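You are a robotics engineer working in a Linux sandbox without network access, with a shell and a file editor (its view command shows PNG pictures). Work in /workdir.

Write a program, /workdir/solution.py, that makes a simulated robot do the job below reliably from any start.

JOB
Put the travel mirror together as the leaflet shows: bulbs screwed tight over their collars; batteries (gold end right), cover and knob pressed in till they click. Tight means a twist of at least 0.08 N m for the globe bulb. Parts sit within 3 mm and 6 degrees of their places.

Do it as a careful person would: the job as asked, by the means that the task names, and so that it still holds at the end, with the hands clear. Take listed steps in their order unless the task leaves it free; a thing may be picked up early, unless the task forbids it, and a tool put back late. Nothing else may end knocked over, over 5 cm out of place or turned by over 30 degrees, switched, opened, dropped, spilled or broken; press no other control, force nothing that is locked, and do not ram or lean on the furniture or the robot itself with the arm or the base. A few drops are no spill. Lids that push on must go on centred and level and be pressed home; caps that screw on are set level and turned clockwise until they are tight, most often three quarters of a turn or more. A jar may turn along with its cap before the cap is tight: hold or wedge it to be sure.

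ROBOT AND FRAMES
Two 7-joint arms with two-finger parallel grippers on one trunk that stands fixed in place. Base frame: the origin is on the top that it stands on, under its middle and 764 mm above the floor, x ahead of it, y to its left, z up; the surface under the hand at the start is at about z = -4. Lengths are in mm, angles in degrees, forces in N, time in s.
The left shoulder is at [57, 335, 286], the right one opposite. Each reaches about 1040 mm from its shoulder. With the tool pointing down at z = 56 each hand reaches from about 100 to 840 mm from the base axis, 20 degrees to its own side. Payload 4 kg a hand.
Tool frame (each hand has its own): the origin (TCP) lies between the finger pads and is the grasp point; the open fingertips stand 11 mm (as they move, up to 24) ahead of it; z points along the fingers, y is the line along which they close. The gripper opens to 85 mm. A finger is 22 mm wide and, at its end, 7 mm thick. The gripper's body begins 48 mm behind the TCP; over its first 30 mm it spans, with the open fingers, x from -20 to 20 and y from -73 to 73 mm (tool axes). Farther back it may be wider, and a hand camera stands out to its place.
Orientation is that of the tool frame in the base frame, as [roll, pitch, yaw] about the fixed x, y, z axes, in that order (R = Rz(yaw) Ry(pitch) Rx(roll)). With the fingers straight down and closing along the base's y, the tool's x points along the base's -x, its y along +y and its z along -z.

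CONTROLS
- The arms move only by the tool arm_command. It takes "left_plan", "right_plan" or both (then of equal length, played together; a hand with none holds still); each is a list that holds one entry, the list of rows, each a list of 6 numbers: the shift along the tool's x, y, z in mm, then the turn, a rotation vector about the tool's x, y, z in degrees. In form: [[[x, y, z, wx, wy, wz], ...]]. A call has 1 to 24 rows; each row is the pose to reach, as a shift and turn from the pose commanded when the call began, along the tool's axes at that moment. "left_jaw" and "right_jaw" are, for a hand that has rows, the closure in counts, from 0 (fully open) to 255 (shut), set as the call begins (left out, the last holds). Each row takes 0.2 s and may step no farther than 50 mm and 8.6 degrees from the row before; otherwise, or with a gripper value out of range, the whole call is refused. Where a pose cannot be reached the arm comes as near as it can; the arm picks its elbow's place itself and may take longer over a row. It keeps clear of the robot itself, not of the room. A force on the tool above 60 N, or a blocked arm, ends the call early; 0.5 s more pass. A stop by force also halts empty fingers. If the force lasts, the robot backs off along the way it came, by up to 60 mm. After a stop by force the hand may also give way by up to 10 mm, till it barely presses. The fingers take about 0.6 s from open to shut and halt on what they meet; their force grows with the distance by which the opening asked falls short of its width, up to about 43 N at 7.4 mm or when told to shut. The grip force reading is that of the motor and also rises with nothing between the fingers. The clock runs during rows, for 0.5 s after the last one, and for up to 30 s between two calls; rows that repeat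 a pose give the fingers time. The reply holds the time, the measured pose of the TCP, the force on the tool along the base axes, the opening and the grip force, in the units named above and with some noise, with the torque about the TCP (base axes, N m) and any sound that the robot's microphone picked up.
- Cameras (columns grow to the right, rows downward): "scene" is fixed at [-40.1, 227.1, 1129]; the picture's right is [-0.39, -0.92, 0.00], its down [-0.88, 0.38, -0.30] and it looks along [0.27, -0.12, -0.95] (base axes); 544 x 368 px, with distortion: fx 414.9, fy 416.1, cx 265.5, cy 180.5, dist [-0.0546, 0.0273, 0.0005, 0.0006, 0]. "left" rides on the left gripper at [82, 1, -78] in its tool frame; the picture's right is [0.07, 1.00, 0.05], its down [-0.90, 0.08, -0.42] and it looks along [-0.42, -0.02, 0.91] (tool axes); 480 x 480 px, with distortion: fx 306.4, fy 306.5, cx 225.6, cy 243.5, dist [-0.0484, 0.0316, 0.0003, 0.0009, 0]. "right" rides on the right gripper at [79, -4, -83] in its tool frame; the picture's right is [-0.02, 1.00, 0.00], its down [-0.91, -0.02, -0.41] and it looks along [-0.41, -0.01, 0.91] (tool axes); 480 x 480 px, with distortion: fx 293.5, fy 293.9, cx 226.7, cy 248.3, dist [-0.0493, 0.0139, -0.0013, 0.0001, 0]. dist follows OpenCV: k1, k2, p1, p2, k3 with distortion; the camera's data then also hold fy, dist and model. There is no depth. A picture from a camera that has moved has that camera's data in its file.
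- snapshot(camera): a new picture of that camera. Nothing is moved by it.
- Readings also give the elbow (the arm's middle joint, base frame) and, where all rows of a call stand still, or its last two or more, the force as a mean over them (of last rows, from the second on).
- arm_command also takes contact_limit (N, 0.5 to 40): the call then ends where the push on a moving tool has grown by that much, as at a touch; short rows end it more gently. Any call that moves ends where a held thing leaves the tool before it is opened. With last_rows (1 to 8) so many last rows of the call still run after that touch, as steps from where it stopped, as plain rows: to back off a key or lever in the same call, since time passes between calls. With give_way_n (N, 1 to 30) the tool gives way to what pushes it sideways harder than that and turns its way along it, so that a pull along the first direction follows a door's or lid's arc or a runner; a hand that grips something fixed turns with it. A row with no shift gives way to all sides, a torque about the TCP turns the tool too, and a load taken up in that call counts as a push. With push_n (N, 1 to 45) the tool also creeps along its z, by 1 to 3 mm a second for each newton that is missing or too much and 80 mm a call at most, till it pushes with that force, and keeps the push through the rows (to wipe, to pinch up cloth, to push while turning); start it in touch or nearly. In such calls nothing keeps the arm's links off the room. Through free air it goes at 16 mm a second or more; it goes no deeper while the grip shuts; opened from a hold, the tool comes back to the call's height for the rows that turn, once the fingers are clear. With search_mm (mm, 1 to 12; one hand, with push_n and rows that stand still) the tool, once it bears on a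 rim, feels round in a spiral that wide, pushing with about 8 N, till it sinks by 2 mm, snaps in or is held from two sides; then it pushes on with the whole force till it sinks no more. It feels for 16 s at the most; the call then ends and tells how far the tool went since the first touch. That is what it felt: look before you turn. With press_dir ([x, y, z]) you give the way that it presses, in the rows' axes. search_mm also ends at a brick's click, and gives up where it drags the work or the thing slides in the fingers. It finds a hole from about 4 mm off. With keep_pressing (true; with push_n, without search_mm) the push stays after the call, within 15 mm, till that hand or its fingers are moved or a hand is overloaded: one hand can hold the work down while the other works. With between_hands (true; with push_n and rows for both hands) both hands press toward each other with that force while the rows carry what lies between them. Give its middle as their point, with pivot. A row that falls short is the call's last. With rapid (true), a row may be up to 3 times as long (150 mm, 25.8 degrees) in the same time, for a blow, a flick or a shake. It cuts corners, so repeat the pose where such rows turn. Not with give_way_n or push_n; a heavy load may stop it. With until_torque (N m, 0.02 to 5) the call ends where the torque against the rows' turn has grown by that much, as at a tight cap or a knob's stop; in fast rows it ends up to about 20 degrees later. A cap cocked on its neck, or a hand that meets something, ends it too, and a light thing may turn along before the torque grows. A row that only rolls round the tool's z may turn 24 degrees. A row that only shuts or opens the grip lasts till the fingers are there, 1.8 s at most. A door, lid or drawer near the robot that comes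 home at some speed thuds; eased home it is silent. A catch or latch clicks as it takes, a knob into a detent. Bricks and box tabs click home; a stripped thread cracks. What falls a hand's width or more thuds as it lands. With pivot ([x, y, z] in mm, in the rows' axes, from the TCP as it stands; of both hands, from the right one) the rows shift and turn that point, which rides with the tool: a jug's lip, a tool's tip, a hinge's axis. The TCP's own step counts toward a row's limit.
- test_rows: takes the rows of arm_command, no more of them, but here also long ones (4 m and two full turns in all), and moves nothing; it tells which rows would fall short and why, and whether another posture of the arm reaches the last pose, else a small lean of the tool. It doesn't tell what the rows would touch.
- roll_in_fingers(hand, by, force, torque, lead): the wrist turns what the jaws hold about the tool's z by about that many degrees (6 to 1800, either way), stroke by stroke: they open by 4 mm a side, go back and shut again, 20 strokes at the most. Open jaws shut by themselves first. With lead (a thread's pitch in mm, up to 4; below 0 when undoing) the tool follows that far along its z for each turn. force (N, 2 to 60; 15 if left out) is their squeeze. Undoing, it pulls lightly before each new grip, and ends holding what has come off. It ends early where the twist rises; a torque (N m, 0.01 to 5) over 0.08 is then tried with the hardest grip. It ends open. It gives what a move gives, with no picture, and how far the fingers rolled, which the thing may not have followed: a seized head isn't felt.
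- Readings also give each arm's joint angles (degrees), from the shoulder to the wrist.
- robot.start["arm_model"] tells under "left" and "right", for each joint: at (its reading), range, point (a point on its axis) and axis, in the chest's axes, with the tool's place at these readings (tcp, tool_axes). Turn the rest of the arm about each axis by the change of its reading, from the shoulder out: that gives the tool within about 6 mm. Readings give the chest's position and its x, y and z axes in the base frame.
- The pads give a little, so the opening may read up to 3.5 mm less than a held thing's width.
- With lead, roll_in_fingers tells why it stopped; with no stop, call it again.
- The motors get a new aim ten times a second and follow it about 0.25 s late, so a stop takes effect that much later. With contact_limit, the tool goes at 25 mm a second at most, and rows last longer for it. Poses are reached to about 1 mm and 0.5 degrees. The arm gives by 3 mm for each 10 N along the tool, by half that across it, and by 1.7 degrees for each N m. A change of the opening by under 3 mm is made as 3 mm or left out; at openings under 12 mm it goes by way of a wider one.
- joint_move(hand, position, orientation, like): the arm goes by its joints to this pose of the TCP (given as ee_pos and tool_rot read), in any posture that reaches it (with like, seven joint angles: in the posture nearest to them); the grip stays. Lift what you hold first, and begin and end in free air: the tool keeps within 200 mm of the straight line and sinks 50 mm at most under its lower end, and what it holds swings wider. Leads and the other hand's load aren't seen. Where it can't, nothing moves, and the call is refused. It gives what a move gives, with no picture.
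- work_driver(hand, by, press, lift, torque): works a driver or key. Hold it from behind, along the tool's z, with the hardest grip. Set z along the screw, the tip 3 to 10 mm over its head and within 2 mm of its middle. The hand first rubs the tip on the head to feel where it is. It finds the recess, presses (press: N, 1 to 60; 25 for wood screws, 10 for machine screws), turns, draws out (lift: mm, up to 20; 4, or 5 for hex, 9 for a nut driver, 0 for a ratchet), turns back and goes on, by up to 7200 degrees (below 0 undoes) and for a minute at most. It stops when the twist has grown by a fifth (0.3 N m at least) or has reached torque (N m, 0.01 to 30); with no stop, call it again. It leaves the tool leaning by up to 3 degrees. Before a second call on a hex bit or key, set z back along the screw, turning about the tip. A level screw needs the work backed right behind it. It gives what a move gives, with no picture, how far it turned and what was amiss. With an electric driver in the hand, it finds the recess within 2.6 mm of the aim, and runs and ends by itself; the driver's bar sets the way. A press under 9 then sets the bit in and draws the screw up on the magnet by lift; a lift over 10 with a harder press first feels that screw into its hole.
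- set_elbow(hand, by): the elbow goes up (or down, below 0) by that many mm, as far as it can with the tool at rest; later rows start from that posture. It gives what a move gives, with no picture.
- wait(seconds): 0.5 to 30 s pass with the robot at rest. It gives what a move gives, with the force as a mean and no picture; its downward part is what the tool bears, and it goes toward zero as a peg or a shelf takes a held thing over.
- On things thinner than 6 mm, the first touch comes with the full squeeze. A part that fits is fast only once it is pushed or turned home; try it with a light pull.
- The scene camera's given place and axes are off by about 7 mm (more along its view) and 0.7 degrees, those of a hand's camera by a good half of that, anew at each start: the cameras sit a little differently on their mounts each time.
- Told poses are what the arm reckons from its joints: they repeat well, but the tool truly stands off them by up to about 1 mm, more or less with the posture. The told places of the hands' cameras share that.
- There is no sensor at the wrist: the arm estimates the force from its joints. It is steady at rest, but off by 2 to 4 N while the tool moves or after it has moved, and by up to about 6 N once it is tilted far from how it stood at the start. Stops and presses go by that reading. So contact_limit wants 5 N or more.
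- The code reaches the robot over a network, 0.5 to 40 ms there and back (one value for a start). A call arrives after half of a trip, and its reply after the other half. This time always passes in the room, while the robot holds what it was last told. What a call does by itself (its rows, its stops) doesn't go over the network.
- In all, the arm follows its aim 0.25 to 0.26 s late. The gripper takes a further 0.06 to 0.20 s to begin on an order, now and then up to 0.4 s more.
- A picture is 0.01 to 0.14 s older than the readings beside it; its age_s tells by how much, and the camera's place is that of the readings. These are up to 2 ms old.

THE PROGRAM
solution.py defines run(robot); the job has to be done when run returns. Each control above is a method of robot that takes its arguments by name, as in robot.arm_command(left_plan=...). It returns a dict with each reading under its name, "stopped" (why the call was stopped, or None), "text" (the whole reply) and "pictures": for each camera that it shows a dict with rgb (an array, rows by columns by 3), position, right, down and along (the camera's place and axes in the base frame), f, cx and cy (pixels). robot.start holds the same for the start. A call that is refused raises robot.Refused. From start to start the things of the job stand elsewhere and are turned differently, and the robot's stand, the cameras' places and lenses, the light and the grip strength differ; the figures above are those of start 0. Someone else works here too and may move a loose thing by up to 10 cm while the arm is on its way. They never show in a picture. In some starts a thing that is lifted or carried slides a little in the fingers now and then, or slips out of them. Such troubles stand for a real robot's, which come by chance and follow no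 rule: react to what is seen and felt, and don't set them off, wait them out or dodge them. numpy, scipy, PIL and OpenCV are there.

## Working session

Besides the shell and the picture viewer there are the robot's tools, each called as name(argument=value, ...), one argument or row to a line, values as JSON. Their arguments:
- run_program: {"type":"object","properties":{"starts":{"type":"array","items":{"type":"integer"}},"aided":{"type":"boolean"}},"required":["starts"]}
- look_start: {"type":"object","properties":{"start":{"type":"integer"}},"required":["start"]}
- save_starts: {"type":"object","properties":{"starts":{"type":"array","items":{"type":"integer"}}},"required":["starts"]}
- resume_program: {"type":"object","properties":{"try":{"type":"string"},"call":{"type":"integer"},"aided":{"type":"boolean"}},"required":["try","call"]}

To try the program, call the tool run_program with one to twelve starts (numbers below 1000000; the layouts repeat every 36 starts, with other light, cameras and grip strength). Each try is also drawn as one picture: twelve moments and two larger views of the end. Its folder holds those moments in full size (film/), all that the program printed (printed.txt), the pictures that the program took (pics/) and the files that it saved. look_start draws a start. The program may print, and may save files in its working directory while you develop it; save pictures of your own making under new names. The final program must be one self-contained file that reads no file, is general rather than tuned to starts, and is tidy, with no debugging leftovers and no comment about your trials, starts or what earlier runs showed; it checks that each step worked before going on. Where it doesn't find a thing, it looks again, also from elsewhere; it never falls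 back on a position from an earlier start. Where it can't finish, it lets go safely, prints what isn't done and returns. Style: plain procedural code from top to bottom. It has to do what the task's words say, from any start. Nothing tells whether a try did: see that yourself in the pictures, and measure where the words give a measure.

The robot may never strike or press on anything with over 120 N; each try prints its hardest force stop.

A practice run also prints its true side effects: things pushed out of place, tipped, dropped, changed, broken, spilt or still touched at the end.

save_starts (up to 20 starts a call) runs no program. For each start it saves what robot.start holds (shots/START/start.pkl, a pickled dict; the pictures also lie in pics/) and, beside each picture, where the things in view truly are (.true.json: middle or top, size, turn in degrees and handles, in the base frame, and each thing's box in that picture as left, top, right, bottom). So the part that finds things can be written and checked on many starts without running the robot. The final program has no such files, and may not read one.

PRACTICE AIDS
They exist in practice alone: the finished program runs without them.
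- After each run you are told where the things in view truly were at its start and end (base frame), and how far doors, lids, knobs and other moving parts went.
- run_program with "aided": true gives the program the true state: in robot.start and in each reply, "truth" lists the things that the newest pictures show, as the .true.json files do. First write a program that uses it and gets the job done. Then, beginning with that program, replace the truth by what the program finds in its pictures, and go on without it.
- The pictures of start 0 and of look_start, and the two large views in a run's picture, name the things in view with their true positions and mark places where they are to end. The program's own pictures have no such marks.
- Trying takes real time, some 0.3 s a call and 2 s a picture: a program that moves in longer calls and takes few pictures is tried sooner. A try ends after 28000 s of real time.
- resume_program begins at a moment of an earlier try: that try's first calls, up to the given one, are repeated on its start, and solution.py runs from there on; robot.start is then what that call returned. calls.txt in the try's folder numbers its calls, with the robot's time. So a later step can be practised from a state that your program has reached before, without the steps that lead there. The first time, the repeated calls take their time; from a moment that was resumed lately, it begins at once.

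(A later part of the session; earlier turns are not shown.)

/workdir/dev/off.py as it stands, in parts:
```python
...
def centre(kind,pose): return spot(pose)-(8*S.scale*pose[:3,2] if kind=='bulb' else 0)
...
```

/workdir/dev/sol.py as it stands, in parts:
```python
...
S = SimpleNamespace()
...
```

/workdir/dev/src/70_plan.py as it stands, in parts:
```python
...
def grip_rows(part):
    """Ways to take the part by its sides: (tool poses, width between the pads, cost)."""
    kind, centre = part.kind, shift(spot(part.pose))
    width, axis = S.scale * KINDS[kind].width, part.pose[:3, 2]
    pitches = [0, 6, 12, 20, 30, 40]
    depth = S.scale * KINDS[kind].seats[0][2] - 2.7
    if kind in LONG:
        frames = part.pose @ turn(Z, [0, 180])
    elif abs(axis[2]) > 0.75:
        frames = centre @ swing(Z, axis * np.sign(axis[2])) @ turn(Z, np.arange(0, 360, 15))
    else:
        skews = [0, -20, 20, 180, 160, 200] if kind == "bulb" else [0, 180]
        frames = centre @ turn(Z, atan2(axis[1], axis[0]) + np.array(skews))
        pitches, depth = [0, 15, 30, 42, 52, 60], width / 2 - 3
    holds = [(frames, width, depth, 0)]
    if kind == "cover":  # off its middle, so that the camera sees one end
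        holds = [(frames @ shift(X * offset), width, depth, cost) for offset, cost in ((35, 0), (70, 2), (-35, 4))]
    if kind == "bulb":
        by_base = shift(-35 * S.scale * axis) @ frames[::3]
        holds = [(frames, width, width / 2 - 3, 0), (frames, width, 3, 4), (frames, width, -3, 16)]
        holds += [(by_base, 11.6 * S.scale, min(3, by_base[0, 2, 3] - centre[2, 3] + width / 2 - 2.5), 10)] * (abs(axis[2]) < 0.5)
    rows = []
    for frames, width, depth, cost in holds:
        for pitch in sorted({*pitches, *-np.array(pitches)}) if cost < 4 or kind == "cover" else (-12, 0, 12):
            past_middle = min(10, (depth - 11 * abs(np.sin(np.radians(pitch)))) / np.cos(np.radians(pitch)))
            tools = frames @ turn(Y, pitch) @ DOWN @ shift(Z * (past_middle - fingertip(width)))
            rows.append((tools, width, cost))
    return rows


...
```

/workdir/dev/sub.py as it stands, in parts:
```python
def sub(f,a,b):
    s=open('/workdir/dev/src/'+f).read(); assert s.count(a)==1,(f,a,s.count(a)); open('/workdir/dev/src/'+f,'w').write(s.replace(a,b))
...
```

```bash
cd /workdir; cat dev/src/40_vision.py dev/src/50_mirror.py
```

```text
# ---------------------------------------------------------------- pictures

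def camera_pose(shot):
    pose = shift(shot["position"])
    pose[:3, :3] = np.c_[shot["right"], shot["down"], shot["along"]]
    return pose


def photograph(camera):
    shot = S.robot.snapshot(camera=camera)["pictures"][camera]
    picture = SimpleNamespace(
        camera=camera, told=camera_pose(shot), distortion=np.array(shot.get("dist", [0] * 5), float),
        focal=np.array([shot["f"], shot.get("fy", shot["f"])]), centre=np.array([shot["cx"], shot["cy"]]),
        rgb=cv2.GaussianBlur(np.asarray(shot["rgb"], np.float32), (0, 0), 0.7))
    across, down = (cv2.Sobel(picture.rgb, cv2.CV_32F, k, 1 - k, ksize=5, scale=1 / 128) for k in (1, 0))
    picture.grain = np.dstack([(across ** 2 - down ** 2).mean(2), (2 * across * down).mean(2)])
    picture.grain /= (across ** 2 + down ** 2).mean(2)[..., None] + 5  # the edges' doubled directions
    picture.clear = np.zeros(picture.rgb.shape[:2], np.uint8)
    picture.clear[5:-5, 5:-5] = 1
    if camera in HANDS:
        picture.tool = picture.told @ inv(S.mount[camera])
        picture.opening = float(reading(camera, "opening"))
        for side in (-1, 1):
            finger = finger_points(picture.opening, side)
            root = box(-19, 19, side * 12, side * 72, -62, -55)
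            knuckle = finger[-6:] * [1.7, 1, 1]
            hide(picture, apply(picture.tool, finger))
            hide(picture, apply(picture.tool, np.r_[knuckle, root]))
    return picture


def viewpoint(picture):
    """Where the camera truly stood."""
    return picture.told @ S.eye[picture.camera]


def through_lens(picture, points):
    """The pixels of points that are given in the camera's frame."""
    depth = np.maximum(points[..., 2], np.hypot(points[..., 0], points[..., 1]) / 1.7 + 1e-6)
    x, y = points[..., 0] / depth, points[..., 1] / depth
    k1, k2, p1, p2, k3 = picture.distortion
    r2 = x * x + y * y
    gain = 1 + r2 * (k1 + r2 * (k2 + r2 * k3))
    bent = [x * gain + 2 * p1 * x * y + p2 * (r2 + 2 * x * x), y * gain + p1 * (r2 + 2 * y * y) + 2 * p2 * x * y]
    return np.stack(bent, -1) * picture.focal + picture.centre


def project(picture, points):
    return through_lens(picture, apply(inv(viewpoint(picture)), points))


def sample(image, pixels, method=cv2.INTER_LINEAR):
    """The image's values at any array of pixel positions; 0 outside it."""
    flat = pixels.reshape(-1, 2).astype(np.float32)
    padded = np.pad(flat, ((0, 512 - len(flat) % 512), (0, 0))).reshape(-1, 512, 2)
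    values = cv2.remap(image, padded, None, method).reshape(-1, *image.shape[2:])
    return values[:len(flat)].reshape(pixels.shape[:-1] + image.shape[2:])


def is_clear(picture, pixels):
    return sample(picture.clear, pixels, cv2.INTER_NEAREST) > 0


def hide(picture, points):
    """Marks the pixels that a convex body covers."""
    hull = cv2.convexHull(project(picture, points).round().astype(np.int32))
    cv2.fillConvexPoly(picture.clear, hull, 0)
    cv2.polylines(picture.clear, [hull], True, 0, 7)


def hide_part(picture, part):
    points = np.concatenate([piece[0] for piece in KINDS[part.kind].shape])
    hide(picture, apply(scaled(part.pose), np.r_[points, points * [1, 1, -1 if part.kind == "cover" else 1]]))


def outline(picture, shape, placing):
    """Points along the edges that a shape shows, their normals in the picture and their shades.

    A shape is a list of pieces (points, shade, solid). A solid piece is a convex body, any other
    a flat face that looks up. Shade is 1 if it is lighter than its surroundings, -1 if darker
    and 0 if that varies. `placing` takes the shape's frame to the camera's.
    """
    loops = []
    for points, shade, solid in shape:
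        pixels = through_lens(picture, apply(placing, points))
        if not is_clear(picture, np.r_[pixels, [pixels.mean(0)]]).any():
            continue
        if solid:
            order = cv2.convexHull(pixels.astype(np.float32), returnPoints=False).ravel()
            loops.append((points[order], pixels[order], shade, solid))
        elif cv2.contourArea(pixels.astype(np.float32), True) < -20:
            loops.append((points[::-1], pixels[::-1], shade, solid))
    normals = [unit((np.roll(pixels, -1, 0) - pixels)[:, ::-1] * [1, -1]) for _, pixels, _, _ in loops]
    found = [np.zeros((0, 6))]
    for k, (points, pixels, shade, solid) in enumerate(loops):
        lengths = np.r_[0, np.cumsum(norm(np.roll(pixels, -1, 0) - pixels, axis=1))]
        along = np.interp(np.arange(1, lengths[-1], max(2, lengths[-1] / 250)), lengths, np.arange(len(lengths)))
        side, share = along.astype(int), (along % 1)[:, None]
        spots = points[side] * (1 - share) + np.roll(points, -1, 0)[side] * share
        seen = apply(placing, spots)
        at = through_lens(picture, seen)
        shown = is_clear(picture, at)
        for other, (rim, corners, _, other_solid) in enumerate(loops):
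            if solid and other_solid and other != k:
                beyond = (at + 1.5 * normals[k][side]) @ normals[other].T - dot(corners, normals[other])
                in_front = norm(seen, axis=1) < norm(apply(placing, rim), axis=1).mean() - 12
                shown &= (beyond.max(1) > 1) | (in_front & (shade == 0))
        found.append(np.c_[spots, normals[k][side], np.full(len(side), shade)][shown])
    found = np.concatenate(found)
    return found[:, :3], found[:, 3:5], found[:, 5]


def nearest_edges(picture, pixels, normals, shades, reach):
    """Offset and strength of the best edge within reach along each normal."""
    offsets = np.arange(-reach - 1, reach + 1.01, 0.5)
    line = pixels[:, None] + offsets[:, None] * normals[:, None]
    beside = normals[:, None, ::-1] * [1, -1]
    profile = sum(sample(picture.rgb, line + side * beside, cv2.INTER_CUBIC) for side in (-1, 0, 1)) / 3
    change = profile[:, 2:] - profile[:, :-2]
    slope = np.where(shades[:, None] == 0, np.sqrt((change ** 2).mean(2)), -shades[:, None] * change.mean(2))
    before, here, after, offsets = slope[:, :-2], slope[:, 1:-1], slope[:, 2:], offsets[2:-2]
    peaks = np.maximum(here, 0) * (here >= before) * (here >= after)
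    best = np.arange(len(pixels)), np.argmax(peaks / (1 + 2 * (offsets / reach) ** 2), axis=1)
    curve = np.minimum(before - 2 * here + after, -1e-6)
    return offsets[best[1]] + np.clip((before - after) / curve, -1, 1)[best] / 4, peaks[best]


def fit(views, spreads, reaches):
    """Finds the parameters, starting from 0, that lay the shapes' outlines on the pictures' edges.

    A view is (picture, shape, placing), with placing a function of the parameters. Returns the
    parameters and, for each view, the share of the outline that lies on an edge.
    """
    spreads = np.r_[spreads, 0.3]  # the last parameter is the glare that widens light things
    values, shares = np.zeros(len(spreads)), np.zeros(len(views))
    for reach in reaches:
        misses, slopes, strengths, owners = [], [], [], []
        for k, (picture, shape, placing) in enumerate(views):
            points, normals, shades = outline(picture, shape, placing(values))
            if len(points) < 12:
                continue
            placings = np.array([placing(values + little) for little in np.diag(spreads * 1e-3)])
            pixels = through_lens(picture, apply(placings, points))
            offsets, strength = nearest_edges(picture, pixels[-1], normals, shades, reach)
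            misses.append(offsets - shades * values[-1])
            slopes.append(np.c_[dot(pixels[:-1] - pixels[-1], normals).T / 1e-3, shades * spreads[-1]])
            strengths.append(strength)
            owners.append(np.full(len(points), k))
        if not misses:
            return values, 0 * shares
        miss, slope, strength, owner = map(np.concatenate, (misses, slopes, strengths, owners))
        change = np.zeros(len(values))
        for width in np.geomspace(reach, reach / 6, 8):
            weight = np.clip(strength / 6 - 0.3, 0, 1) / (1 + ((miss - slope @ change) / width) ** 2)
            change = np.linalg.solve(slope.T @ (slope * weight[:, None]) + np.eye(len(values)),
                                     slope.T @ (weight * miss) - values / spreads)
        values = values + change * spreads
        on_edge = (abs(miss - slope @ change) < 0.9) & (strength > 2.5)
        shares = np.array([on_edge[owner == k].sum() / max((owner == k).sum(), 1) for k in range(len(views))])
    return values, shares


# ---------------------------------------------------------------- finding the mirror

def mirror_shape(with_frame):
    """The mirror's dark fittings, as far as no fitted part hides them, and its long edges."""
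    shape = []
    for socket, collar, bulb in zip(SOCKETS, KINDS["collar"].seats, KINDS["bulb"].seats):
        if collar in free_seats("collar"):
            shape += [(lathe([(10.5, 0), (10.5, 15.2)], socket), -1, True)]
        elif bulb in free_seats("bulb"):
            shape += [(circle(11.1, 15.6, socket), -1, False)]
    for x, y, z in KINDS["battery"].seats if free_seats("cover") else []:
        shape += [(box(x + side * 12, x + side * 29, y - 10.75, y + 10.75, 0, 9.4), -1, True) for side in (-1, 1)]
        middle = box(-13, 13, -7.3, 7.3, -z, 1 - z) if (x, y, z) in free_seats("battery") else KINDS["battery"].shape[0][0]
        shape += [(middle + (x, y, z), -1, True)]
    if with_frame:
        shape += [(rectangle(*FRAME, -1.8), 1, False), (rectangle(*GLASS, 2.5), -1, False)]
    return shape


def plan_view(picture, middle, half, step):
    """The picture laid on a level square: its points, their colours and whether they are seen."""
    ticks = np.arange(-half, half + 0.1, step)
    points = middle + ticks[None, :, None] * X + ticks[:, None, None] * Y
    pixels = project(picture, points)
    return points, sample(picture.rgb, pixels), is_clear(picture, pixels)


def mirror_guesses(picture, middle, half, step):
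    """Poses at which the picture is most like a white frame with dark fittings, the best first."""
    points, colours, seen = plan_view(picture, middle, half, step)
    light = np.log(colours.min(2) + 20)
    light = np.where(seen, light - np.median(light[seen]), 0).astype(np.float32)
    ticks = np.arange(-(240 // step), 240 // step + 1) * step
    grid = (ticks[None, :, None] * X + ticks[:, None, None] * Y) / S.scale
    guesses = []
    for yaw in range(0, 360, 3):
        x, y, _ = np.moveaxis(apply(turn(Z, -yaw), grid), -1, 0)
        beyond = np.maximum(abs(x) - FRAME[1], abs(y - 1) - 135)
        socket = np.min([np.hypot(x - a, y - b) for a, b in SOCKETS], axis=0) - 10
        cradle = np.maximum(abs(x + 28) - 116, abs(y + 106) - 8)
        white = (beyond < -2) & (socket > 4) & (cradle > 6) & (np.maximum(abs(x) - 94, abs(y - 24) - 102) > 0)
        pairs = [(socket < 0, white & (socket < 16)), (cradle < 0, white & (cradle < 18)),
                 (abs(beyond - 10) < 8, white & (beyond > -16))]
        contrasts = [cv2.filter2D(light, -1, bright / bright.sum() - dark / dark.sum()) for dark, bright in pairs]
        score = np.prod(np.maximum(contrasts, 0), axis=0)
        guesses.append((score.max(), shift(points.reshape(-1, 3)[score.argmax()]) @ turn(Z, yaw)))
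    return [pose for _, pose in sorted(guesses, key=lambda guess: -guess[0])]


def views_of(hand, point, span):
    """Tool poses from which the hand's camera has the point in its clear part, and their costs."""
    leans = np.r_[np.eye(4)[None], turn(circle(1, 0, count=8), [18, 34, 50]).reshape(-1, 4, 4)]
    cameras = combined(shift(point), leans, turn(Z, np.arange(0, 360, 30)), shift(Z * span) @ DOWN @ turn(X, -9))
    tools = cameras @ inv(S.mount[hand])
    slant = acos((cameras[:, 2, 3] - point[2]) / span)
    cost = pose_cost(hand, tools, FULL_OPENING) + slant / 8
    middles, radii = robot_balls(hand, tools, FULL_OPENING)
    cost[(distance(middles, obstacles() + S.unknown) - radii).min(1) < 25] = np.inf
    return tools, cost + 20 * hidden(np.broadcast_to(point, (len(tools), 3)), spot(cameras))


def hidden(points, eyes):
    """Whether something tall stands between each point and its eye."""
    way = points[..., None, :] + unit(eyes - points)[..., None, :] * np.arange(70, 300, 6)[:, None]
    tall = [thing for thing in obstacles() if norm(thing[1]) > 45]
    return (distance(way, tall) < 4).any(-1)


def look_at(point, span, hands=HANDS, roll=None, not_from=()):
    """Takes a picture of the point from about that far away, with the hand that suits best."""
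    choices = []
    for hand in hands:
        tools, cost = views_of(hand, point, span)
        wanted = reading(hand, "joint angles")[6] if roll is None else roll
        cost += abs(posture(hand, tools).joints[:, 6] - wanted) / (120 if roll is None else 12)
        cost += 1.5 * (hand != S.working)
        for picture in not_from:
            cost += 12 * np.maximum(1 - norm(spot(tools @ S.mount[hand] - picture.told), axis=1) / (0.62 * span), 0)
        choices += [(cost[i], hand, tools[i]) for i in np.argsort(cost)[:3] if np.isfinite(cost[i])]
    for _, hand, tool in sorted(choices, key=lambda choice: choice[0]):
        try:
            travel(hand, tool, None if S.held else FULL_OPENING)
        except (RuntimeError, S.robot.Refused) as trouble:
            print("Taking another viewpoint:", trouble)
            continue
        return photograph(hand)
    raise RuntimeError("no hand can look at that place")


def calibrate(hand, pictures):
    """Fits the mirror's pose and scale together with how the camera sits on the hand."""
    pads = [(np.array([[-11, y, -20], [-11, y, 11], [8, y, 11]]), -1, True) for y in (-42.65, 42.65)]

    def eye(values):
        return S.eye[hand] @ nudge(values)

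    def mirror(values):
        return S.mirror @ shift(values[6:9]) @ turn(Z, values[9])

    def mirror_view(k, picture):
        def placing(values):
            arm_error, size = shift(values[11 + 3 * k:14 + 3 * k]), np.diag([*[S.scale + values[10]] * 3, 1])
            return inv(picture.told @ eye(values)) @ arm_error @ mirror(values) @ size
        return picture, mirror_shape(False), placing

    def pad_view(picture):
        whole = SimpleNamespace(**{**vars(picture), "clear": np.ones_like(picture.clear)})
        return whole, pads, lambda values: inv(S.mount[hand] @ eye(values))

    views = [mirror_view(k, picture) for k, picture in enumerate(pictures)]
    spreads = np.r_[[4] * 3, [0.5] * 3, [10] * 3, 3, 0.04, [0.3] * 3 * len(pictures)]
    for more, reaches in (([], (9, 7, 5, 3)), ([pad_view(picture) for picture in pictures], (6, 4, 3, 2, 2))):
        values, shares = fit(views + more, spreads, reaches)
        log("calibrate", hand, values[:11], values[-1], shares)  #dev
        if np.median(shares[:len(views)]) < 0.6:
            return False
        S.eye[hand], S.mirror, S.scale = eye(values), mirror(values), S.scale + values[10]
    S.kit = S.tray = S.mirror
    log("mirror", spot(S.mirror), float(atan2(S.mirror[1, 0], S.mirror[0, 0])), float(S.scale * 320))  #dev
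    return True


def settle_on_mirror(picture, guess, height_spread):
    """The mirror's pose near a rough guess, and the share of its outline that the picture confirms."""
    def mirror(values):
        return guess @ shift(values[:3]) @ turn(Z, values[3])

    view = picture, mirror_shape(True), lambda values: inv(viewpoint(picture)) @ scaled(mirror(values))
    values, shares = fit([view], [10, 10, height_spread, 3], (12, 9, 6, 4, 3))
    log("settle", values, shares)  #dev
    return mirror(values), shares[0]


def set_mirror(pose):
    S.mirror = pose
    for part in S.parts:
        if part.seat:
            part.pose = on_mirror(*part.seat)


def follow_mirror(picture, seat):
    """Refines the mirror's pose near a seat. False if the picture doesn't show it where expected."""
    for part in S.parts:
        if part.seat and part.kind in ("cover", "knob", "bulb"):
            hide_part(picture, part)
    to_camera, start, pivot = inv(viewpoint(picture)), S.mirror, shift(S.scale * np.array(seat))

    def mirror(values):
        return start @ pivot @ shift(values[:3]) @ turn(Z, values[3]) @ inv(pivot)

    for with_frame, spreads, reaches in ((True, [2, 2, 0.3, 0.5], (9, 6, 4, 3)), (False, [0.5, 0.5, 0.15, 0.1], (3, 2, 2))):
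        view = picture, mirror_shape(with_frame), lambda values: to_camera @ scaled(mirror(values))
        values, shares = fit([view], spreads, reaches)
        log("  follow", values, shares)  #dev
        if with_frame and shares[0] < 0.5:
            return False
        start = mirror(values)
    set_mirror(start)
    return True


def find_mirror_again(hands=HANDS):
    picture = look_at(spot(S.mirror), 380, hands)
    pose, share = settle_on_mirror(picture, S.mirror, 0.3)
    if share < 0.7:
        pose, share = settle_on_mirror(picture, mirror_guesses(picture, spot(S.mirror), 300, 3)[0], 0.3)
    if share < 0.5:
        raise RuntimeError("the mirror is not where it was")
    set_mirror(pose)
    return picture


def follow_tray(picture):
    """Refines the tray's pose from the holes that the picture shows."""
    shape = [(circle(7.5, TRAY_LEVEL, hole), -1, False) for hole in TRAY_HOLES]
    to_camera, pivot = inv(viewpoint(picture)), shift(S.scale * np.r_[np.mean(TRAY_HOLES, 0), 0])

    def tray(values):
        return S.tray @ pivot @ shift(values[:3]) @ turn(Z, values[3]) @ inv(pivot)

    for part in loose("bulb"):
        hide_part(picture, part)
    values, shares = fit([(picture, shape, lambda values: to_camera @ scaled(tray(values)))], [2, 2, 0.1, 1], (8, 5, 3, 2))
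    log("  tray", values, shares)  #dev
    if shares[0] > 0.6:
        S.tray = tray(values)


def mark_unknown(overview):
    """Counts large dark things and all that lies well away from the kit as tall obstacles."""
    S.unknown = [block(S.kit, *area, TABLE_LEVEL, 250) for area in
                 ((-1500, -600, -900, 900), (660, 1500, -900, 900))]
    points, colours, seen = plan_view(overview, spot(on_kit(0, 0, TABLE_LEVEL)), 900, 5)
    table = seen & (abs(inside(MAT, S.kit, points) + 60) < 50)
    dark = seen & (colours.max(2) < 0.45 * np.median(colours.max(2)[table])) & (inside(MAT, S.kit, points) < -10)
    dark = cv2.morphologyEx(dark.astype(np.uint8), cv2.MORPH_CLOSE, np.ones((5, 5), np.uint8))
    cores = cv2.morphologyEx(dark, cv2.MORPH_OPEN, cv2.getStructuringElement(cv2.MORPH_ELLIPSE, (31, 31)))
    dark &= cv2.dilate(cores, cv2.getStructuringElement(cv2.MORPH_ELLIPSE, (15, 15)))
    S.dark = points, dark  #dev
    for contour in cv2.findContours(cv2.erode(dark, np.ones((7, 7), np.uint8)), cv2.RETR_LIST, cv2.CHAIN_APPROX_NONE)[0]:
        rim = points[contour[::6, 0, 1], contour[::6, 0, 0]]
        S.unknown += [column(shift(point), 22, 0, 265) for point in rim[inside(MAT, S.kit, rim) > -230]]


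def find_mirror():
    """Finds the mirror from above, then measures it with both hands' cameras."""
    overview = photograph("scene")
    tried = []
    for guess in mirror_guesses(overview, np.array([400, 0, 26.0]), 700, 4):
        if len(tried) == 5 or any(norm(spot(guess - other)) < 120 for other in tried):
            continue
        tried.append(guess)
        S.kit = S.tray = S.mirror = guess
        mark_unknown(overview)
        picture = look_at(spot(guess), 420)
        S.mirror, share = settle_on_mirror(picture, mirror_guesses(picture, spot(guess), 300, 3)[0], 10)
        if share > 0.45:
            break
    else:
        raise RuntimeError("the mirror was not found")
    S.kit = S.tray = S.mirror
    return overview


def survey(overview):
    """Lets each hand look at the mirror from several sides and at its half of the table."""
    places = [spot(on_kit(x, y, MAT_LEVEL)) for x, y in ((-130, -215), (-390, -180), (-390, 120), (-130, 130),
                                                       (130, 130), (390, 120), (390, -180), (130, -215))]
    pictures = []
    for hand in sorted(HANDS, key=lambda hand: hand != S.working):
        for span in (300, 350):
            shots = []
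            for roll in (-100, 100, 0):
                shots.append(look_at(spot(on_mirror(0, -10, 0)), span, [hand], roll, shots))
            if calibrate(hand, shots):
                break
        else:
            raise RuntimeError(f"the {hand} camera does not show the mirror clearly")
        for place in places:
            costs = {other: views_of(other, place, 340)[1].min() + norm(place - S.shoulder[other]) / 1000
                     for other in HANDS}
            if min(costs, key=costs.get) == hand:
                pictures.append(look_at(place, 340, [hand]))
    return pictures
```

```bash
cd /workdir; cat dev/src/60_parts.py; cat dev/off.py dev/t14.py dev/sub.py dev/build.py
```

```text
# ---------------------------------------------------------------- finding the parts

def along_edges(picture, pixels, normals):
    """Near 1 where the picture has an edge with that normal, near 0 or below elsewhere."""
    x, y = normals[..., 0], normals[..., 1]
    return dot(sample(picture.grain, pixels), np.stack([x * x - y * y, 2 * x * y], -1))


def ring_score(picture, middles, first, second):
    """How well circles with these middles and radius vectors lie on edges."""
    at = project(picture, middles).astype(np.float32)
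    a, b = (project(picture, middles + radius).astype(np.float32) - at for radius in (first, second))
    return np.mean([-along_edges(picture, at + a * x + b * y, unit(b * x - a * y))
                    for x, y, _ in circle(1, 0, count=20).astype(np.float32)], axis=0)


def peaks(score, least, most):
    """The grid places of the highest local maxima."""
    score = score.astype(np.float32)
    places = np.argwhere((score > least) & (score == cv2.dilate(score, np.ones((9, 9), np.uint8))))
    return sorted(map(tuple, places), key=lambda place: -score[place])[:most]


def resting(picture, point, height):
    """Where the line of sight through the point passes that high over the ground."""
    eye = spot(viewpoint(picture))
    levels = S.kit[2, 3] + S.scale * np.array([0, TRAY_LEVEL, MAT_LEVEL, TABLE_LEVEL])
    points = eye + np.outer((levels + height * S.scale - eye[2]) / (point[2] - eye[2]), point - eye)
    return points[np.argmax(ground_level(points) >= levels - 0.1)]


def ground_view(picture, height):
    """The plan view of what the picture shows about that high over the mat."""
    eye = viewpoint(picture)
    level = S.kit[2, 3] + S.scale * (MAT_LEVEL + height)
    span = (level - eye[2, 3]) / min(eye[2, 2], -0.5)
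    middle = (spot(eye) + span * eye[:3, 2]) * (X + Y) + level * Z
    return plan_view(picture, middle, min(span, 340), 2)


def round_guesses(picture, kind):
    radius, height = KINDS[kind].width / 2 * S.scale, {"bulb": 24, "collar": 13, "knob": 15}[kind]
    points, colours, seen = ground_view(picture, height)
    middles, score = points[seen], np.zeros(seen.shape)
    if kind == "bulb":
        sight = unit(middles - spot(viewpoint(picture)))
        first = unit(np.cross(sight, Y))
        score[seen] = ring_score(picture, middles, radius * first, radius * np.cross(sight, first))
        return [shift(resting(picture, points[place], 20)) for place in peaks(score, 0.42, 10)]
    radii = [radius, 11.1 * S.scale] if kind == "collar" else [radius]
    score[seen] = np.mean([ring_score(picture, middles, r * X, r * Y) for r in radii], axis=0)
    return [shift(resting(picture, points[place], 16) - 8 * S.scale * Z) for place in peaks(score, 0.42, 20)]


def battery_guesses(picture):
    points, colours, seen = ground_view(picture, 7)
    blueness = np.log((picture.rgb[..., 2] + 15) / (picture.rgb[..., 0] + 15))
    plan = sample(cv2.GaussianBlur(blueness, (0, 0), 2), project(picture, points))
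    trials = combined(turn(Z, np.arange(0, 360, 10)), shift(np.outer(np.arange(-6, 25, 2), X)))
    blue, gold = (S.scale * box(a, b, -3, 3, 1, 2) for a, b in ((-21, 3), (11, 21)))
    guesses = []
    for place in peaks((plan - np.median(plan[seen])) * seen, 0.35, 14):
        poses = shift(resting(picture, points[place], 7)) @ trials
        at_blue, at_gold = (sample(blueness, project(picture, apply(poses, end))) for end in (blue, gold))
        contrast = at_blue.mean(1) - at_gold.mean(1)
        if contrast.max() > 0.7:
            poses = combined(poses[np.argsort(-contrast)[:12]], shift(np.outer([-1.5, 0, 1.5], Y)))
            guesses.append(max(poses, key=lambda pose: edge_votes(picture, KINDS["battery"].shape, pose)[1].mean()))
    return guesses


def cover_guesses(picture):
    points, colours, seen = ground_view(picture, 16)
    light, guesses = np.log(colours.min(2) + 20), []
    middle = np.array(seen.shape) / 2
    for yaw in np.arange(0, 180, 2.0):
        rotation = cv2.getRotationMatrix2D(middle, yaw, 1)
        rows, known = (cv2.blur(cv2.warpAffine(image, rotation, seen.shape), (3, 1))
                       for image in (light, seen.astype(np.float32)))
        ridge = cv2.erode(rows, np.ones((9, 1))) - np.maximum(np.roll(rows, 10, 0), np.roll(rows, -10, 0))
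        votes = np.clip(ridge / 0.08 - 1, -1, 1) * (cv2.erode(known, np.ones((21, 1))) > 0.99)
        score = cv2.blur(votes, (int(119 * S.scale), 3), borderType=cv2.BORDER_CONSTANT)
        place = cv2.invertAffineTransform(rotation) @ [*cv2.minMaxLoc(score)[3], 1]
        top = resting(picture, points[0, 0] + 2 * np.r_[place, 0], 19.4)
        guesses.append((score.max(), shift(top - 9.7 * S.scale * Z) @ turn(Z, yaw)))
    return [pose for score, pose in sorted(guesses, key=lambda guess: -guess[0])[:3] if score > 0.4]


def adjust(kind, pose, pictures, spreads, reaches=(4, 3, 2, 2), shape=None):
    """Fits a part's pose to the pictures; the spreads are along and about the base axes."""
    def moved(values):
        return shift(values[:3]) @ turned(pose, turn(values[3:6]))

    def view(picture):
        to_camera = inv(viewpoint(picture))
        return picture, shape or KINDS[kind].shape, lambda values: to_camera @ scaled(moved(values))

    values, shares = fit([view(picture) for picture in pictures], spreads, reaches)
    return moved(values), shares


def edge_votes(picture, shape, pose):
    """The points of a shape's outline, and for each from 0 to 1 how surely an edge runs there."""
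    placing = inv(viewpoint(picture)) @ scaled(pose)
    points, normals, shades = outline(picture, shape, placing)
    pixels = through_lens(picture, apply(placing, points))
    _, strength = nearest_edges(picture, pixels, normals, shades, 2)
    return points, np.maximum(along_edges(picture, pixels, normals), 0) * strength / (strength + 4)


def bulb_direction(globe, pictures):
    """The pose of a bulb whose globe is known: its base points where the pictures show one."""
    def evidence(pose, picture):
        points, votes = edge_votes(picture, KINDS["bulb"].shape, pose)
        sight = unit(spot(globe - viewpoint(picture)))
        counted = points[:, 2] > -32.5
        if pose[:3, 2] @ sight > 0.8:  # seen against the globe, the metal base has to look dark
            disc = apply(scaled(globe @ swing(-Z, sight)), circle(14, 0))
            base = apply(scaled(pose), lathe([(4, -25), (4, -31)]))
            white, metal = (sample(picture.rgb, project(picture, area)).mean(1) for area in (disc, base))
            counted = (norm(points, axis=1) < 20.01) | (points[:, 2] < -22.1)
            votes = votes * np.where(points[:, 2] < -22.1, np.median(metal) < 0.7 * np.median(white), 1)
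        return (votes - 0.25)[counted].sum()

    def score(pose):
        return sum(evidence(pose, picture) for picture in pictures)

    pose = max(combined(globe, turn(Z, np.arange(0, 360, 15)), turn(Y, [67, 90, 112, 140, 165])), key=score)
    pose = max(combined(pose, turn(X, np.arange(-10, 11, 5)), turn(Y, np.arange(-12, 13, 6))), key=score)
    in_hole = norm(spot(tray_hole(spot(globe)) - globe)[:2]) < 4.5
    return globe if in_hole and score(pose) < 1.15 * score(globe) else pose


def tray_hole(point):
    """The pose of a bulb that stands in the tray's hole nearest to the point."""
    holes = S.tray @ shift(S.scale * np.array([(*hole, TRAY_LEVEL + 21.6) for hole in TRAY_HOLES]))
    return holes[norm(spot(holes) - point, axis=1).argmin()]


def confirm(kind, pose, picture):
    """Fits a guess to one picture. Returns the pose and the share of its outline that is there."""
    reaches = np.array([4, 3, 2, 2]) * np.sqrt(picture.focal[0] / norm(spot(pose - viewpoint(picture))))
    shape = KINDS[kind].shape[:1] if kind == "bulb" else None
    tilt = 0.01 if kind in ("cover", "bulb") else 8
    pose, shares = adjust(kind, pose, [picture], [3, 3, 2, tilt, tilt, 6 * (kind in LONG) + 0.01], reaches, shape)
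    return pose, shares[0]


def in_view(picture, kind, pose):
    points = apply(scaled(pose), KINDS[kind].shape[0][0])
    eye = spot(viewpoint(picture))
    return (is_clear(picture, project(picture, points)).mean() > (0.6 if kind == "cover" else 0.85)
            and unit(eye - spot(pose))[2] > 0.55 and not hidden(spot(pose), eye))


def loose(kind=None):
    return [part for part in S.parts if part.seat is None and kind in (None, part.kind)]


def free_seats(kind):
    return [seat for seat in KINDS[kind].seats if all(part.seat != seat for part in S.parts)]


def forget(part):
    S.parts = [other for other in S.parts if other is not part]


def sightings(picture):
    """The loose parts that one picture shows."""
    found = []
    for kind in filter(free_seats, KINDS):
        finder = {"battery": battery_guesses, "cover": cover_guesses}.get(kind)
        for guess in finder(picture) if finder else round_guesses(picture, kind):
            pose, share = confirm(kind, guess, picture)
            if share > KINDS[kind].least_share and in_view(picture, kind, pose):
                found.append(SimpleNamespace(kind=kind, pose=pose, share=share, seat=None, failures=0,
                                             span=norm(spot(pose - viewpoint(picture)))))
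    taken = [column(on_mirror(*socket, 0), 8, -20, 80) for socket in SOCKETS]
    taken += [thing for part in S.parts if part.seat for thing in part_obstacles(part)]
    kept = []
    for part in sorted(found, key=lambda part: 0.25 * (part.kind == "knob") - part.share):
        if distance(spot(part.pose), taken) > 3:
            kept.append(part)
            taken += part_obstacles(part)
    return kept


def scan(picture):
    """Brings the list of loose parts up to date with a picture."""
    missed = loose()
    for seen in sightings(picture):
        same = [part for part in missed if norm(spot(part.pose - seen.pose)) < (60 if seen.kind == "cover" else 18)]
        known = next((part for part in same if part.kind == seen.kind), None)
        missed = [part for part in missed if part is not known]
        worth, moved = seen.share - seen.span / 500, known and norm(spot(known.pose - seen.pose)) > 6
        if same and worth < max(part.share - part.span / 500 for part in same) and not (moved and seen.span < 330):
            continue
        if seen.kind == "bulb":
            seen.pose = bulb_direction(shift(spot(seen.pose)), [picture])
        if known:
            known.pose, known.share, known.span = seen.pose, seen.share, seen.span
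        else:
            S.parts.append(seen)
    for part in missed:
        near = norm(spot(part.pose - viewpoint(picture))) < 290
        if near and in_view(picture, part.kind, part.pose):
            if confirm(part.kind, part.pose, picture)[1] < KINDS[part.kind].least_share - 0.1:
                forget(part)
    log("parts", *(f"{p.kind[:3]}{spot(p.pose)[:2].round().astype(int).tolist()}".replace(" ", "") for p in loose()))  #dev


def measure(part, pictures):
    """Refines a loose part's pose from close pictures; it is taken to lie level unless it clearly doesn't."""
    kind, pose = part.kind, part.pose
    spin = 5 * (kind in LONG) + 0.01
    if kind == "bulb":
        pose, shares = adjust(kind, shift(spot(pose)), pictures, [3, 3, 3, 0.01, 0.01, 0.01], (7, 5, 3, 2),
                              KINDS[kind].shape[:1])
        pose = bulb_direction(pose, pictures)
        if pose[2, 2] < 0.99:
            pose, _ = adjust(kind, pose, pictures, [1, 1, 1, 4, 4, 4], (3, 2, 2))
    else:
        pose, shares = adjust(kind, pose, pictures, [3, 3, 3, 10, 10, spin], (6, 4, 3, 2))
        rest = ground_level(spot(pose)[None])[0] + S.scale * KINDS[kind].seats[0][2] - pose[2, 3]
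        slope = abs(90 - acos(pose[2, 0])) if kind in LONG else acos(pose[2, 2])
        log("  free fit", float(rest), float(slope), shares)  #dev
        if kind in LONG:
            pose = shift(spot(pose)) @ turn(Z, atan2(pose[1, 0], pose[0, 0])) @ turn(Y, acos(pose[2, 0]) - 90)
        if abs(rest) < 2.2 and slope < (1.2 if kind == "cover" else 6):
            level = turned(raised(pose, rest), swing(pose[:3, 2], Z))
            pose, shares = adjust(kind, level, pictures, [2, 2, 0.1, 0.01, 0.01, spin], (3, 2, 2))
    log("  measured", kind, spot(pose), float(acos(pose[2, 2])), shares, off_truth(kind, pose))  #dev
    if shares[-1] < 0.4:
        raise RuntimeError(f"the {kind} is not where it was seen")
    part.pose = pose


import sys,glob,json,os; sys.path.insert(0,'/workdir/dev')
import sol
from sol import *
from mont import mont
from builtins import print
def records(d):
    out={};f=open(f'/workdir/runs/{d}/rec.pkl','rb');files=sorted([x for x in glob.glob(f'/workdir/runs/{d}/pics/*.png') if '/000_' not in x],key=lambda x:int(os.path.basename(x).split('_')[0]))
    while True:
        try: r=pickle.load(f)
        except Exception: return out
        if len(out)<len(files): out[r[0]]=(*r,files[len(out)][:-4])
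def pic(d,rec,restore=True):
    n,cam,state,truth,b=rec
    keep=dict(vars(S))
    shot=json.load(open(b+'.json'));shot['rgb']=cv2.imread(b+'.png')[...,::-1].copy()
    vars(S).update(copy.deepcopy(state));S.robot=SimpleNamespace(snapshot=lambda camera:{'pictures':{cam:shot}})
    if not hasattr(S,'unknown'): S.unknown=[]
    p=photograph(cam);p.raw=shot['rgb'];p.truth=truth;p.number=n
    if not restore: vars(S).update(keep)
    return p
def draw(p,items,c=None,half=None,sc=1,mask=False):
    im=np.ascontiguousarray(p.raw[...,::-1])
    if mask: im[p.clear==0,0]=200
    if c is None: c=np.array(im.shape[1::-1])/2;half=c
    half=np.ones(2)*half
    im=cv2.warpAffine(im,np.array([[sc,0,sc*(half[0]-c[0])],[0,sc,sc*(half[1]-c[1])]],float),(int(2*half[0]*sc),int(2*half[1]*sc)),flags=cv2.INTER_CUBIC)
    for it in items:
        shape,pose=it[:2];pl=inv(viewpoint(p))@scaled(pose)
        for q in through_lens(p,apply(pl,outline(p,shape,pl)[0])):
            u,v=np.round((q-c+half)*sc).astype(int)
            if 0<=u<im.shape[1] and 0<=v<im.shape[0]: im[v:v+1+(sc>1.5),u:u+1+(sc>1.5)]=it[2] if len(it)>2 else (0,255,0)
    return im
CAL=pickle.load(open('/workdir/dev/cal.pkl','rb'))
NAME={'battery':'battery','cover':'battery cover','knob':'dimmer knob','collar':'chrome collar','bulb':'globe bulb'}
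SURVEYS=['013_start25']+[os.path.basename(d) for d in sorted(glob.glob('/workdir/runs/014*'))]
def survey_pics(d):
    R=records(d);st=pickle.load(open(f'/workdir/runs/{d}/st_survey.pkl','rb'))
    ps=[pic(d,R[n]) for _,n in st['pictures']];vars(S).update(st)
    for h in HANDS: S.eye[h],S.mirror,S.scale=CAL[d,h]
    S.kit=S.tray=S.mirror;T=[]
    for r in R.values():
        for t in r[3] or []:
            if not any(t['name']==u['name'] and norm(np.subtract(t['centre'],u['centre']))<5 for u in T): T.append(t)
    return ps,T
def centre(kind,pose): return spot(pose)-(8*S.scale*pose[:3,2] if kind=='bulb' else 0)
def nearest(T,kind,pose):
    c=[t for t in T if t['name']==NAME[kind]]
    return min(c,key=lambda t:norm(centre(kind,pose)-t['centre'])) if c else dict(centre=[9999]*3,tilt=0,yaw=0)
def crop(p,kind,pose,size=96,txt='',ol=True):
    h=(34 if kind!='cover' else 130)*p.focal[0]/norm(spot(pose-viewpoint(p)))
    im=draw(p,[(KINDS[kind].shape,pose)] if ol else [],project(p,centre(kind,pose)[None])[0],h,size/2/h+1e-6)
    cv2.putText(im,txt,(1,9),0,.33,(0,255,255));return im
def oldpic(f,hand,op=85.3):
    r=pickle.load(open(f,'rb'));shot=list(r['pictures'].values())[0] if 'pictures' in r else r
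    S.robot=SimpleNamespace(snapshot=lambda camera:{'pictures':{hand:shot}});S.reply[hand+'_opening']=op
    p=photograph(hand);p.raw=shot['rgb'];return p
from off import *
for d in SURVEYS[int(sys.argv[1])::2]:
    ps,T=survey_pics(d);S.chance=np.random.default_rng(0);t0=time.time()
    for p in ps: scan(p)
    o=[d[9:],'%.0fs'%(time.time()-t0)]
    for kind in KINDS:
        o.append('| %s%d'%(kind[:3],len(loose(kind))))
        for part,seat in zip(loose(kind),KINDS[kind].seats[::-1]*3):
            t0=time.time()
            try: w=next_move(part,seat);s='%s%s%d'%(w.goal[:2] if w.goal!='seat' else '',w.hand[0].upper(),acos(-w.tool[2,2]))+('(c%d)'%w.cost if w.cost>12 else '')
            except RuntimeError: s='NONE'+str(spot(part.pose).round())
            o.append(s+('[%ds]'%(time.time()-t0) if time.time()-t0>3 else ''))
    print(*o)
def sub(f,a,b):
    s=open('/workdir/dev/src/'+f).read(); assert s.count(a)==1,(f,a,s.count(a)); open('/workdir/dev/src/'+f,'w').write(s.replace(a,b))
def redef(name,text):
    import glob,re
    for f in sorted(glob.glob('/workdir/dev/src/*.py')):
        s=open(f).read();m=re.search(r'^def '+name+r'\(.*?(?=^\S|\Z)',s,re.S|re.M)
        if m: open(f,'w').write(s[:m.start()]+(text.strip('\n')+'\n\n\n' if text else '')+s[m.end():]);return
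    raise KeyError(name)
import glob,sys,re
final='final' in sys.argv
extra=[a for a in sys.argv[1:] if a.endswith('.py')]
src=''.join(open(f).read() for f in sorted(glob.glob('/workdir/dev/src/*.py')) if not(final and 'dev.py' in f))
if final: src=''.join(l for l in src.splitlines(True) if not l.rstrip().endswith('#dev')).rstrip()+'\n'
else: open('/workdir/dev/sol.py','w').write(src)
if 'lib' not in sys.argv: open('/workdir/solution.py','w').write(src+''.join(open(f).read() for f in extra))
compile(src,'s','exec'); print(len(src.splitlines()),'lines')
```

View /workdir/start0/pics/000_scene.png

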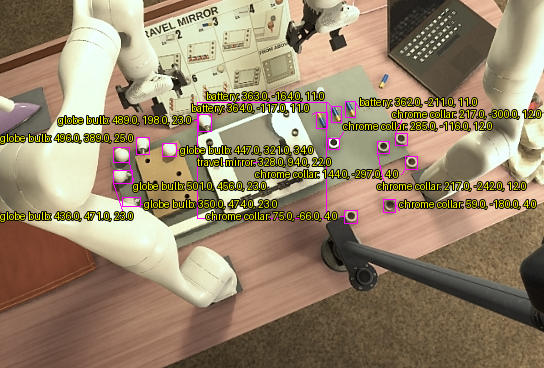

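```bash
cd /workdir/dev; python3 - <<'E'
from sub import *
sub('70_plan.py','''        holds += [(by_base, 11.6 * S.scale, min(3, by_base[0, 2, 3] - centre[2, 3] + width / 2 - 2.5), 10)] * (abs(axis[2]) < 0.5)
''','''        if abs(axis[2]) < 0.5:
            holds.append((by_base, 11.6 * S.scale, min(3, by_base[0, 2, 3] - centre[2, 3] + width / 2 - 2.5), 10))
''')
E
cd ..; python3 dev/build.py; export OMP_NUM_THREADS=1; time (python3 dev/t14.py 0 & python3 dev/t14.py 1; wait)
```

```text
1582 lines
0 6s | bat4 L1 L0 L4 R5(c14) | cov1 R12 | kno1 L4 | col5 L2 L2 L17 L8 L9 | bul6 trL29(c26) L0 trL29(c23) trL29 spL29[3s] spL0[3s]
10 6s | bat4 R2 R2 R2 R0 | cov1 R20(c12) | kno1 R3 | col6 R2 R5 NONE[  48. -226.   -3.] L5 L3 R10 | bul6 spL15 L0 spL12 L6 spL29 spL11(c15)
23 6s | bat4 R3(c13) R3 R3 spR22 | cov1 L6 | kno1 R7 | col6 L9 R3 R2 R4 R2 R17(c14) | bul6 L0 NONE[301.  37.  23.][17s] L0 trL29 trR30 trR42
31 7s | bat4 R3 R0 R4 R4 | cov1 R0 | kno1 R6 | col6 R9 NONE[  36. -243.   -3.] R3 R6 R1 spR25 | bul6 trR29(c17) R0 R0 trR12(c14) trL15 trR12(c14)
6 6s | bat4 NONE[ 334. -172.    7.][3s] R5 L1 R2 | cov1 R0 | kno2 R7 R4 | col6 R3 L1 L2 L1 spL14 L11(c13) | bul6 spR12(c15)[3s] trR12(c24) trL0(c19) spL12(c16)[3s] trL29 NONE[497. 225.  11.][14s]
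25 6s | bat4 R3 R1 R1 spR29 | cov1 L19(c16) | kno1 R2 | col6 L4 R5 R1 R0 L1 L3 | bul6 R0 trR12(c13) R0 spR29[3s] trR12(c25) trR52(c14)
1 6s | bat4 R0 L2 R4 R10(c12) | cov1 R0 | kno1 R5 | col6 L2 L17(c13) L2 L4 spR20 spR36 | bul5 R0 spL12(c20) trR51 spL12(c23) trR42
18 7s | bat4 R9 R5 R6 R0 | cov2 L12(c14) R19(c14) | kno1 R4 | col6 R17(c14) R2 R3 R5 L0 L2 | bul6 NONE[371. 385.  27.][16s] spL15[3s] trL42(c19) trL51(c29) spL15[3s] trL12
28 7s | bat4 L1 L3 L0 L0 | cov1 L12 | kno2 L4 NONE[ 569. -110.    5.] | col6 L2 L2 L3 L2 L3 L2 | bul6 L0 trR11(c32) L0 trL29 spL15 trL12(c26)
33 6s | bat4 R4 R3 R0 R0 | cov1 L5 | kno2 R4 NONE[ 518. -125.    6.][3s] | col6 spL10 R6 R6 R2 R18 R2 | bul6 L0 NONE[385. 508.  26.][16s] L0 L0 spL15 spL12(c17)
9 7s | bat4 R7(c12) spR9 spR10 R14(c16) | cov1 L5 | kno1 R3 | col6 R3 R2 R3 R4 R3 R12 | bul6 NONE[298.   2.  46.][19s] R0 trL42(c32) trL29 spL0(c15)[3s] trR51/workdir/dev/sol.py:940: RuntimeWarning: Mean of empty slice.
  guesses.append(max(poses, key=lambda pose: edge_votes(picture, KINDS["battery"].shape, pose)[1].mean()))
numpy/_core/_methods.py:144: RuntimeWarning: invalid value encountered in scalar divide
  ret = ret.dtype.type(ret / rcount)

real	2m22.058s
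user	4m6.235s
sys	0m0.616s
```

run_program(
  starts=[0],
  aided=true,
)

```text
start 0: the program ran to its end; ended at 1435 s after 781 calls; force stops 0; side effects: laptop was pushed out of place; picture: runs/015_start0/film.png
truly, at the start (base frame, mm): travel mirror middle [328.0, 94.0, 22.0], turned -92.0 degrees; chrome collar middle [285.0, -116.0, 12.0], turned -92.0 degrees; chrome collar middle [144.0, -297.0, 4.0], turned -9.0 degrees; chrome collar middle [59.0, -180.0, 4.0], turned 16.0 degrees; chrome collar middle [75.0, -66.0, 4.0], turned 162.0 degrees; chrome collar middle [217.0, -300.0, 12.0], turned -76.0 degrees; chrome collar middle [217.0, -242.0, 12.0], turned -92.0 degrees; globe bulb middle [447.0, 321.0, 34.0], turned -92.0 degrees; globe bulb middle [489.0, 198.0, 23.0], turned 179.0 degrees; globe bulb middle [350.0, 474.0, 23.0], turned -94.0 degrees; globe bulb middle [496.0, 389.0, 25.0], turned -15.0 degrees; globe bulb middle [501.0, 456.0, 23.0], turned 23.0 degrees; globe bulb middle [436.0, 471.0, 23.0], turned -110.0 degrees; battery middle [364.0, -117.0, 11.0], turned -2.0 degrees; battery middle [363.0, -164.0, 11.0], turned 178.0 degrees; battery middle [362.0, -211.0, 11.0], turned 178.0 degrees
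truly, at the end (base frame, mm): travel mirror middle [329.0, 93.0, 22.0], turned -92.0 degrees; chrome collar middle [425.0, 208.0, 33.0], turned 41.0 degrees; chrome collar middle [144.0, -297.0, 4.0], turned -9.0 degrees; chrome collar middle [59.0, -180.0, 4.0], turned 16.0 degrees; chrome collar middle [417.0, -29.0, 33.0], turned -110.0 degrees; chrome collar middle [361.0, 210.0, 33.0], turned -79.0 degrees; chrome collar middle [297.0, 212.0, 33.0], turned -95.0 degrees; globe bulb middle [425.0, 208.0, 53.0], turned 16.0 degrees; globe bulb middle [361.0, 210.0, 53.0], turned -95.0 degrees; globe bulb middle [297.0, 212.0, 53.0], turned 160.0 degrees; globe bulb middle [467.0, -259.0, 26.0], turned 115.0 degrees; globe bulb middle [354.0, -26.0, 53.0], turned 36.0 degrees; globe bulb middle [418.0, -28.0, 53.0], turned 134.0 degrees; battery cover middle [230.0, 123.0, 34.0], turned -92.0 degrees; dimmer knob middle [445.0, -157.0, 13.0], turned -95.0 degrees; dragon t-shirt middle [71.0, -653.0, 37.0], its own corners (two of the hem, then the upper outer ends) [[-63.0, -605.0, -2.0], [72.0, -635.0, -3.0], [-17.0, -727.0, -1.0], [4.0, -573.0, -3.0]], the middle of its top edge [210.0, -666.0, 5.0], 13% lying open
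Trying again: no way was found to take the knob
Trying again: no way was found to take the knob
Trying again: no way was found to take the knob
Trying again: no way was found to take the knob
Trying again: no way was found to take the knob
Trying again: no way was found to take the knob
Trying again: no way was found to take the collar
Trying again: no way was found to take the collar
Trying again: no way was found to take the collar
Trying again: no way was found to take the collar
Trying again: no way was found to take the collar
Trying again: no way was found to take the collar
Trying again: no way was found to take the collar
Trying again: no way was found to take the collar
Trying again: no way was found to take the collar
Trying again: no way was found to take the collar
Trying again: no way was found to take the collar
Trying again: no way was found to take the collar
Trying again: no way was found to take the collar
Trying again: no way was found to take the collar
Trying again: no way was found to take the collar
Trying again: no way was found to take the collar
Trying again: no way was found to take the collar
Trying again: the bulb is not where it was seen
Trying again: the bulb is not where it was seen
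Trying again: the bulb did not stay in its socket
Trying again: the bulb is not where it was seen
Trying again: the bulb is not where it was seen
Trying again: the bulb is not where it was seen
```

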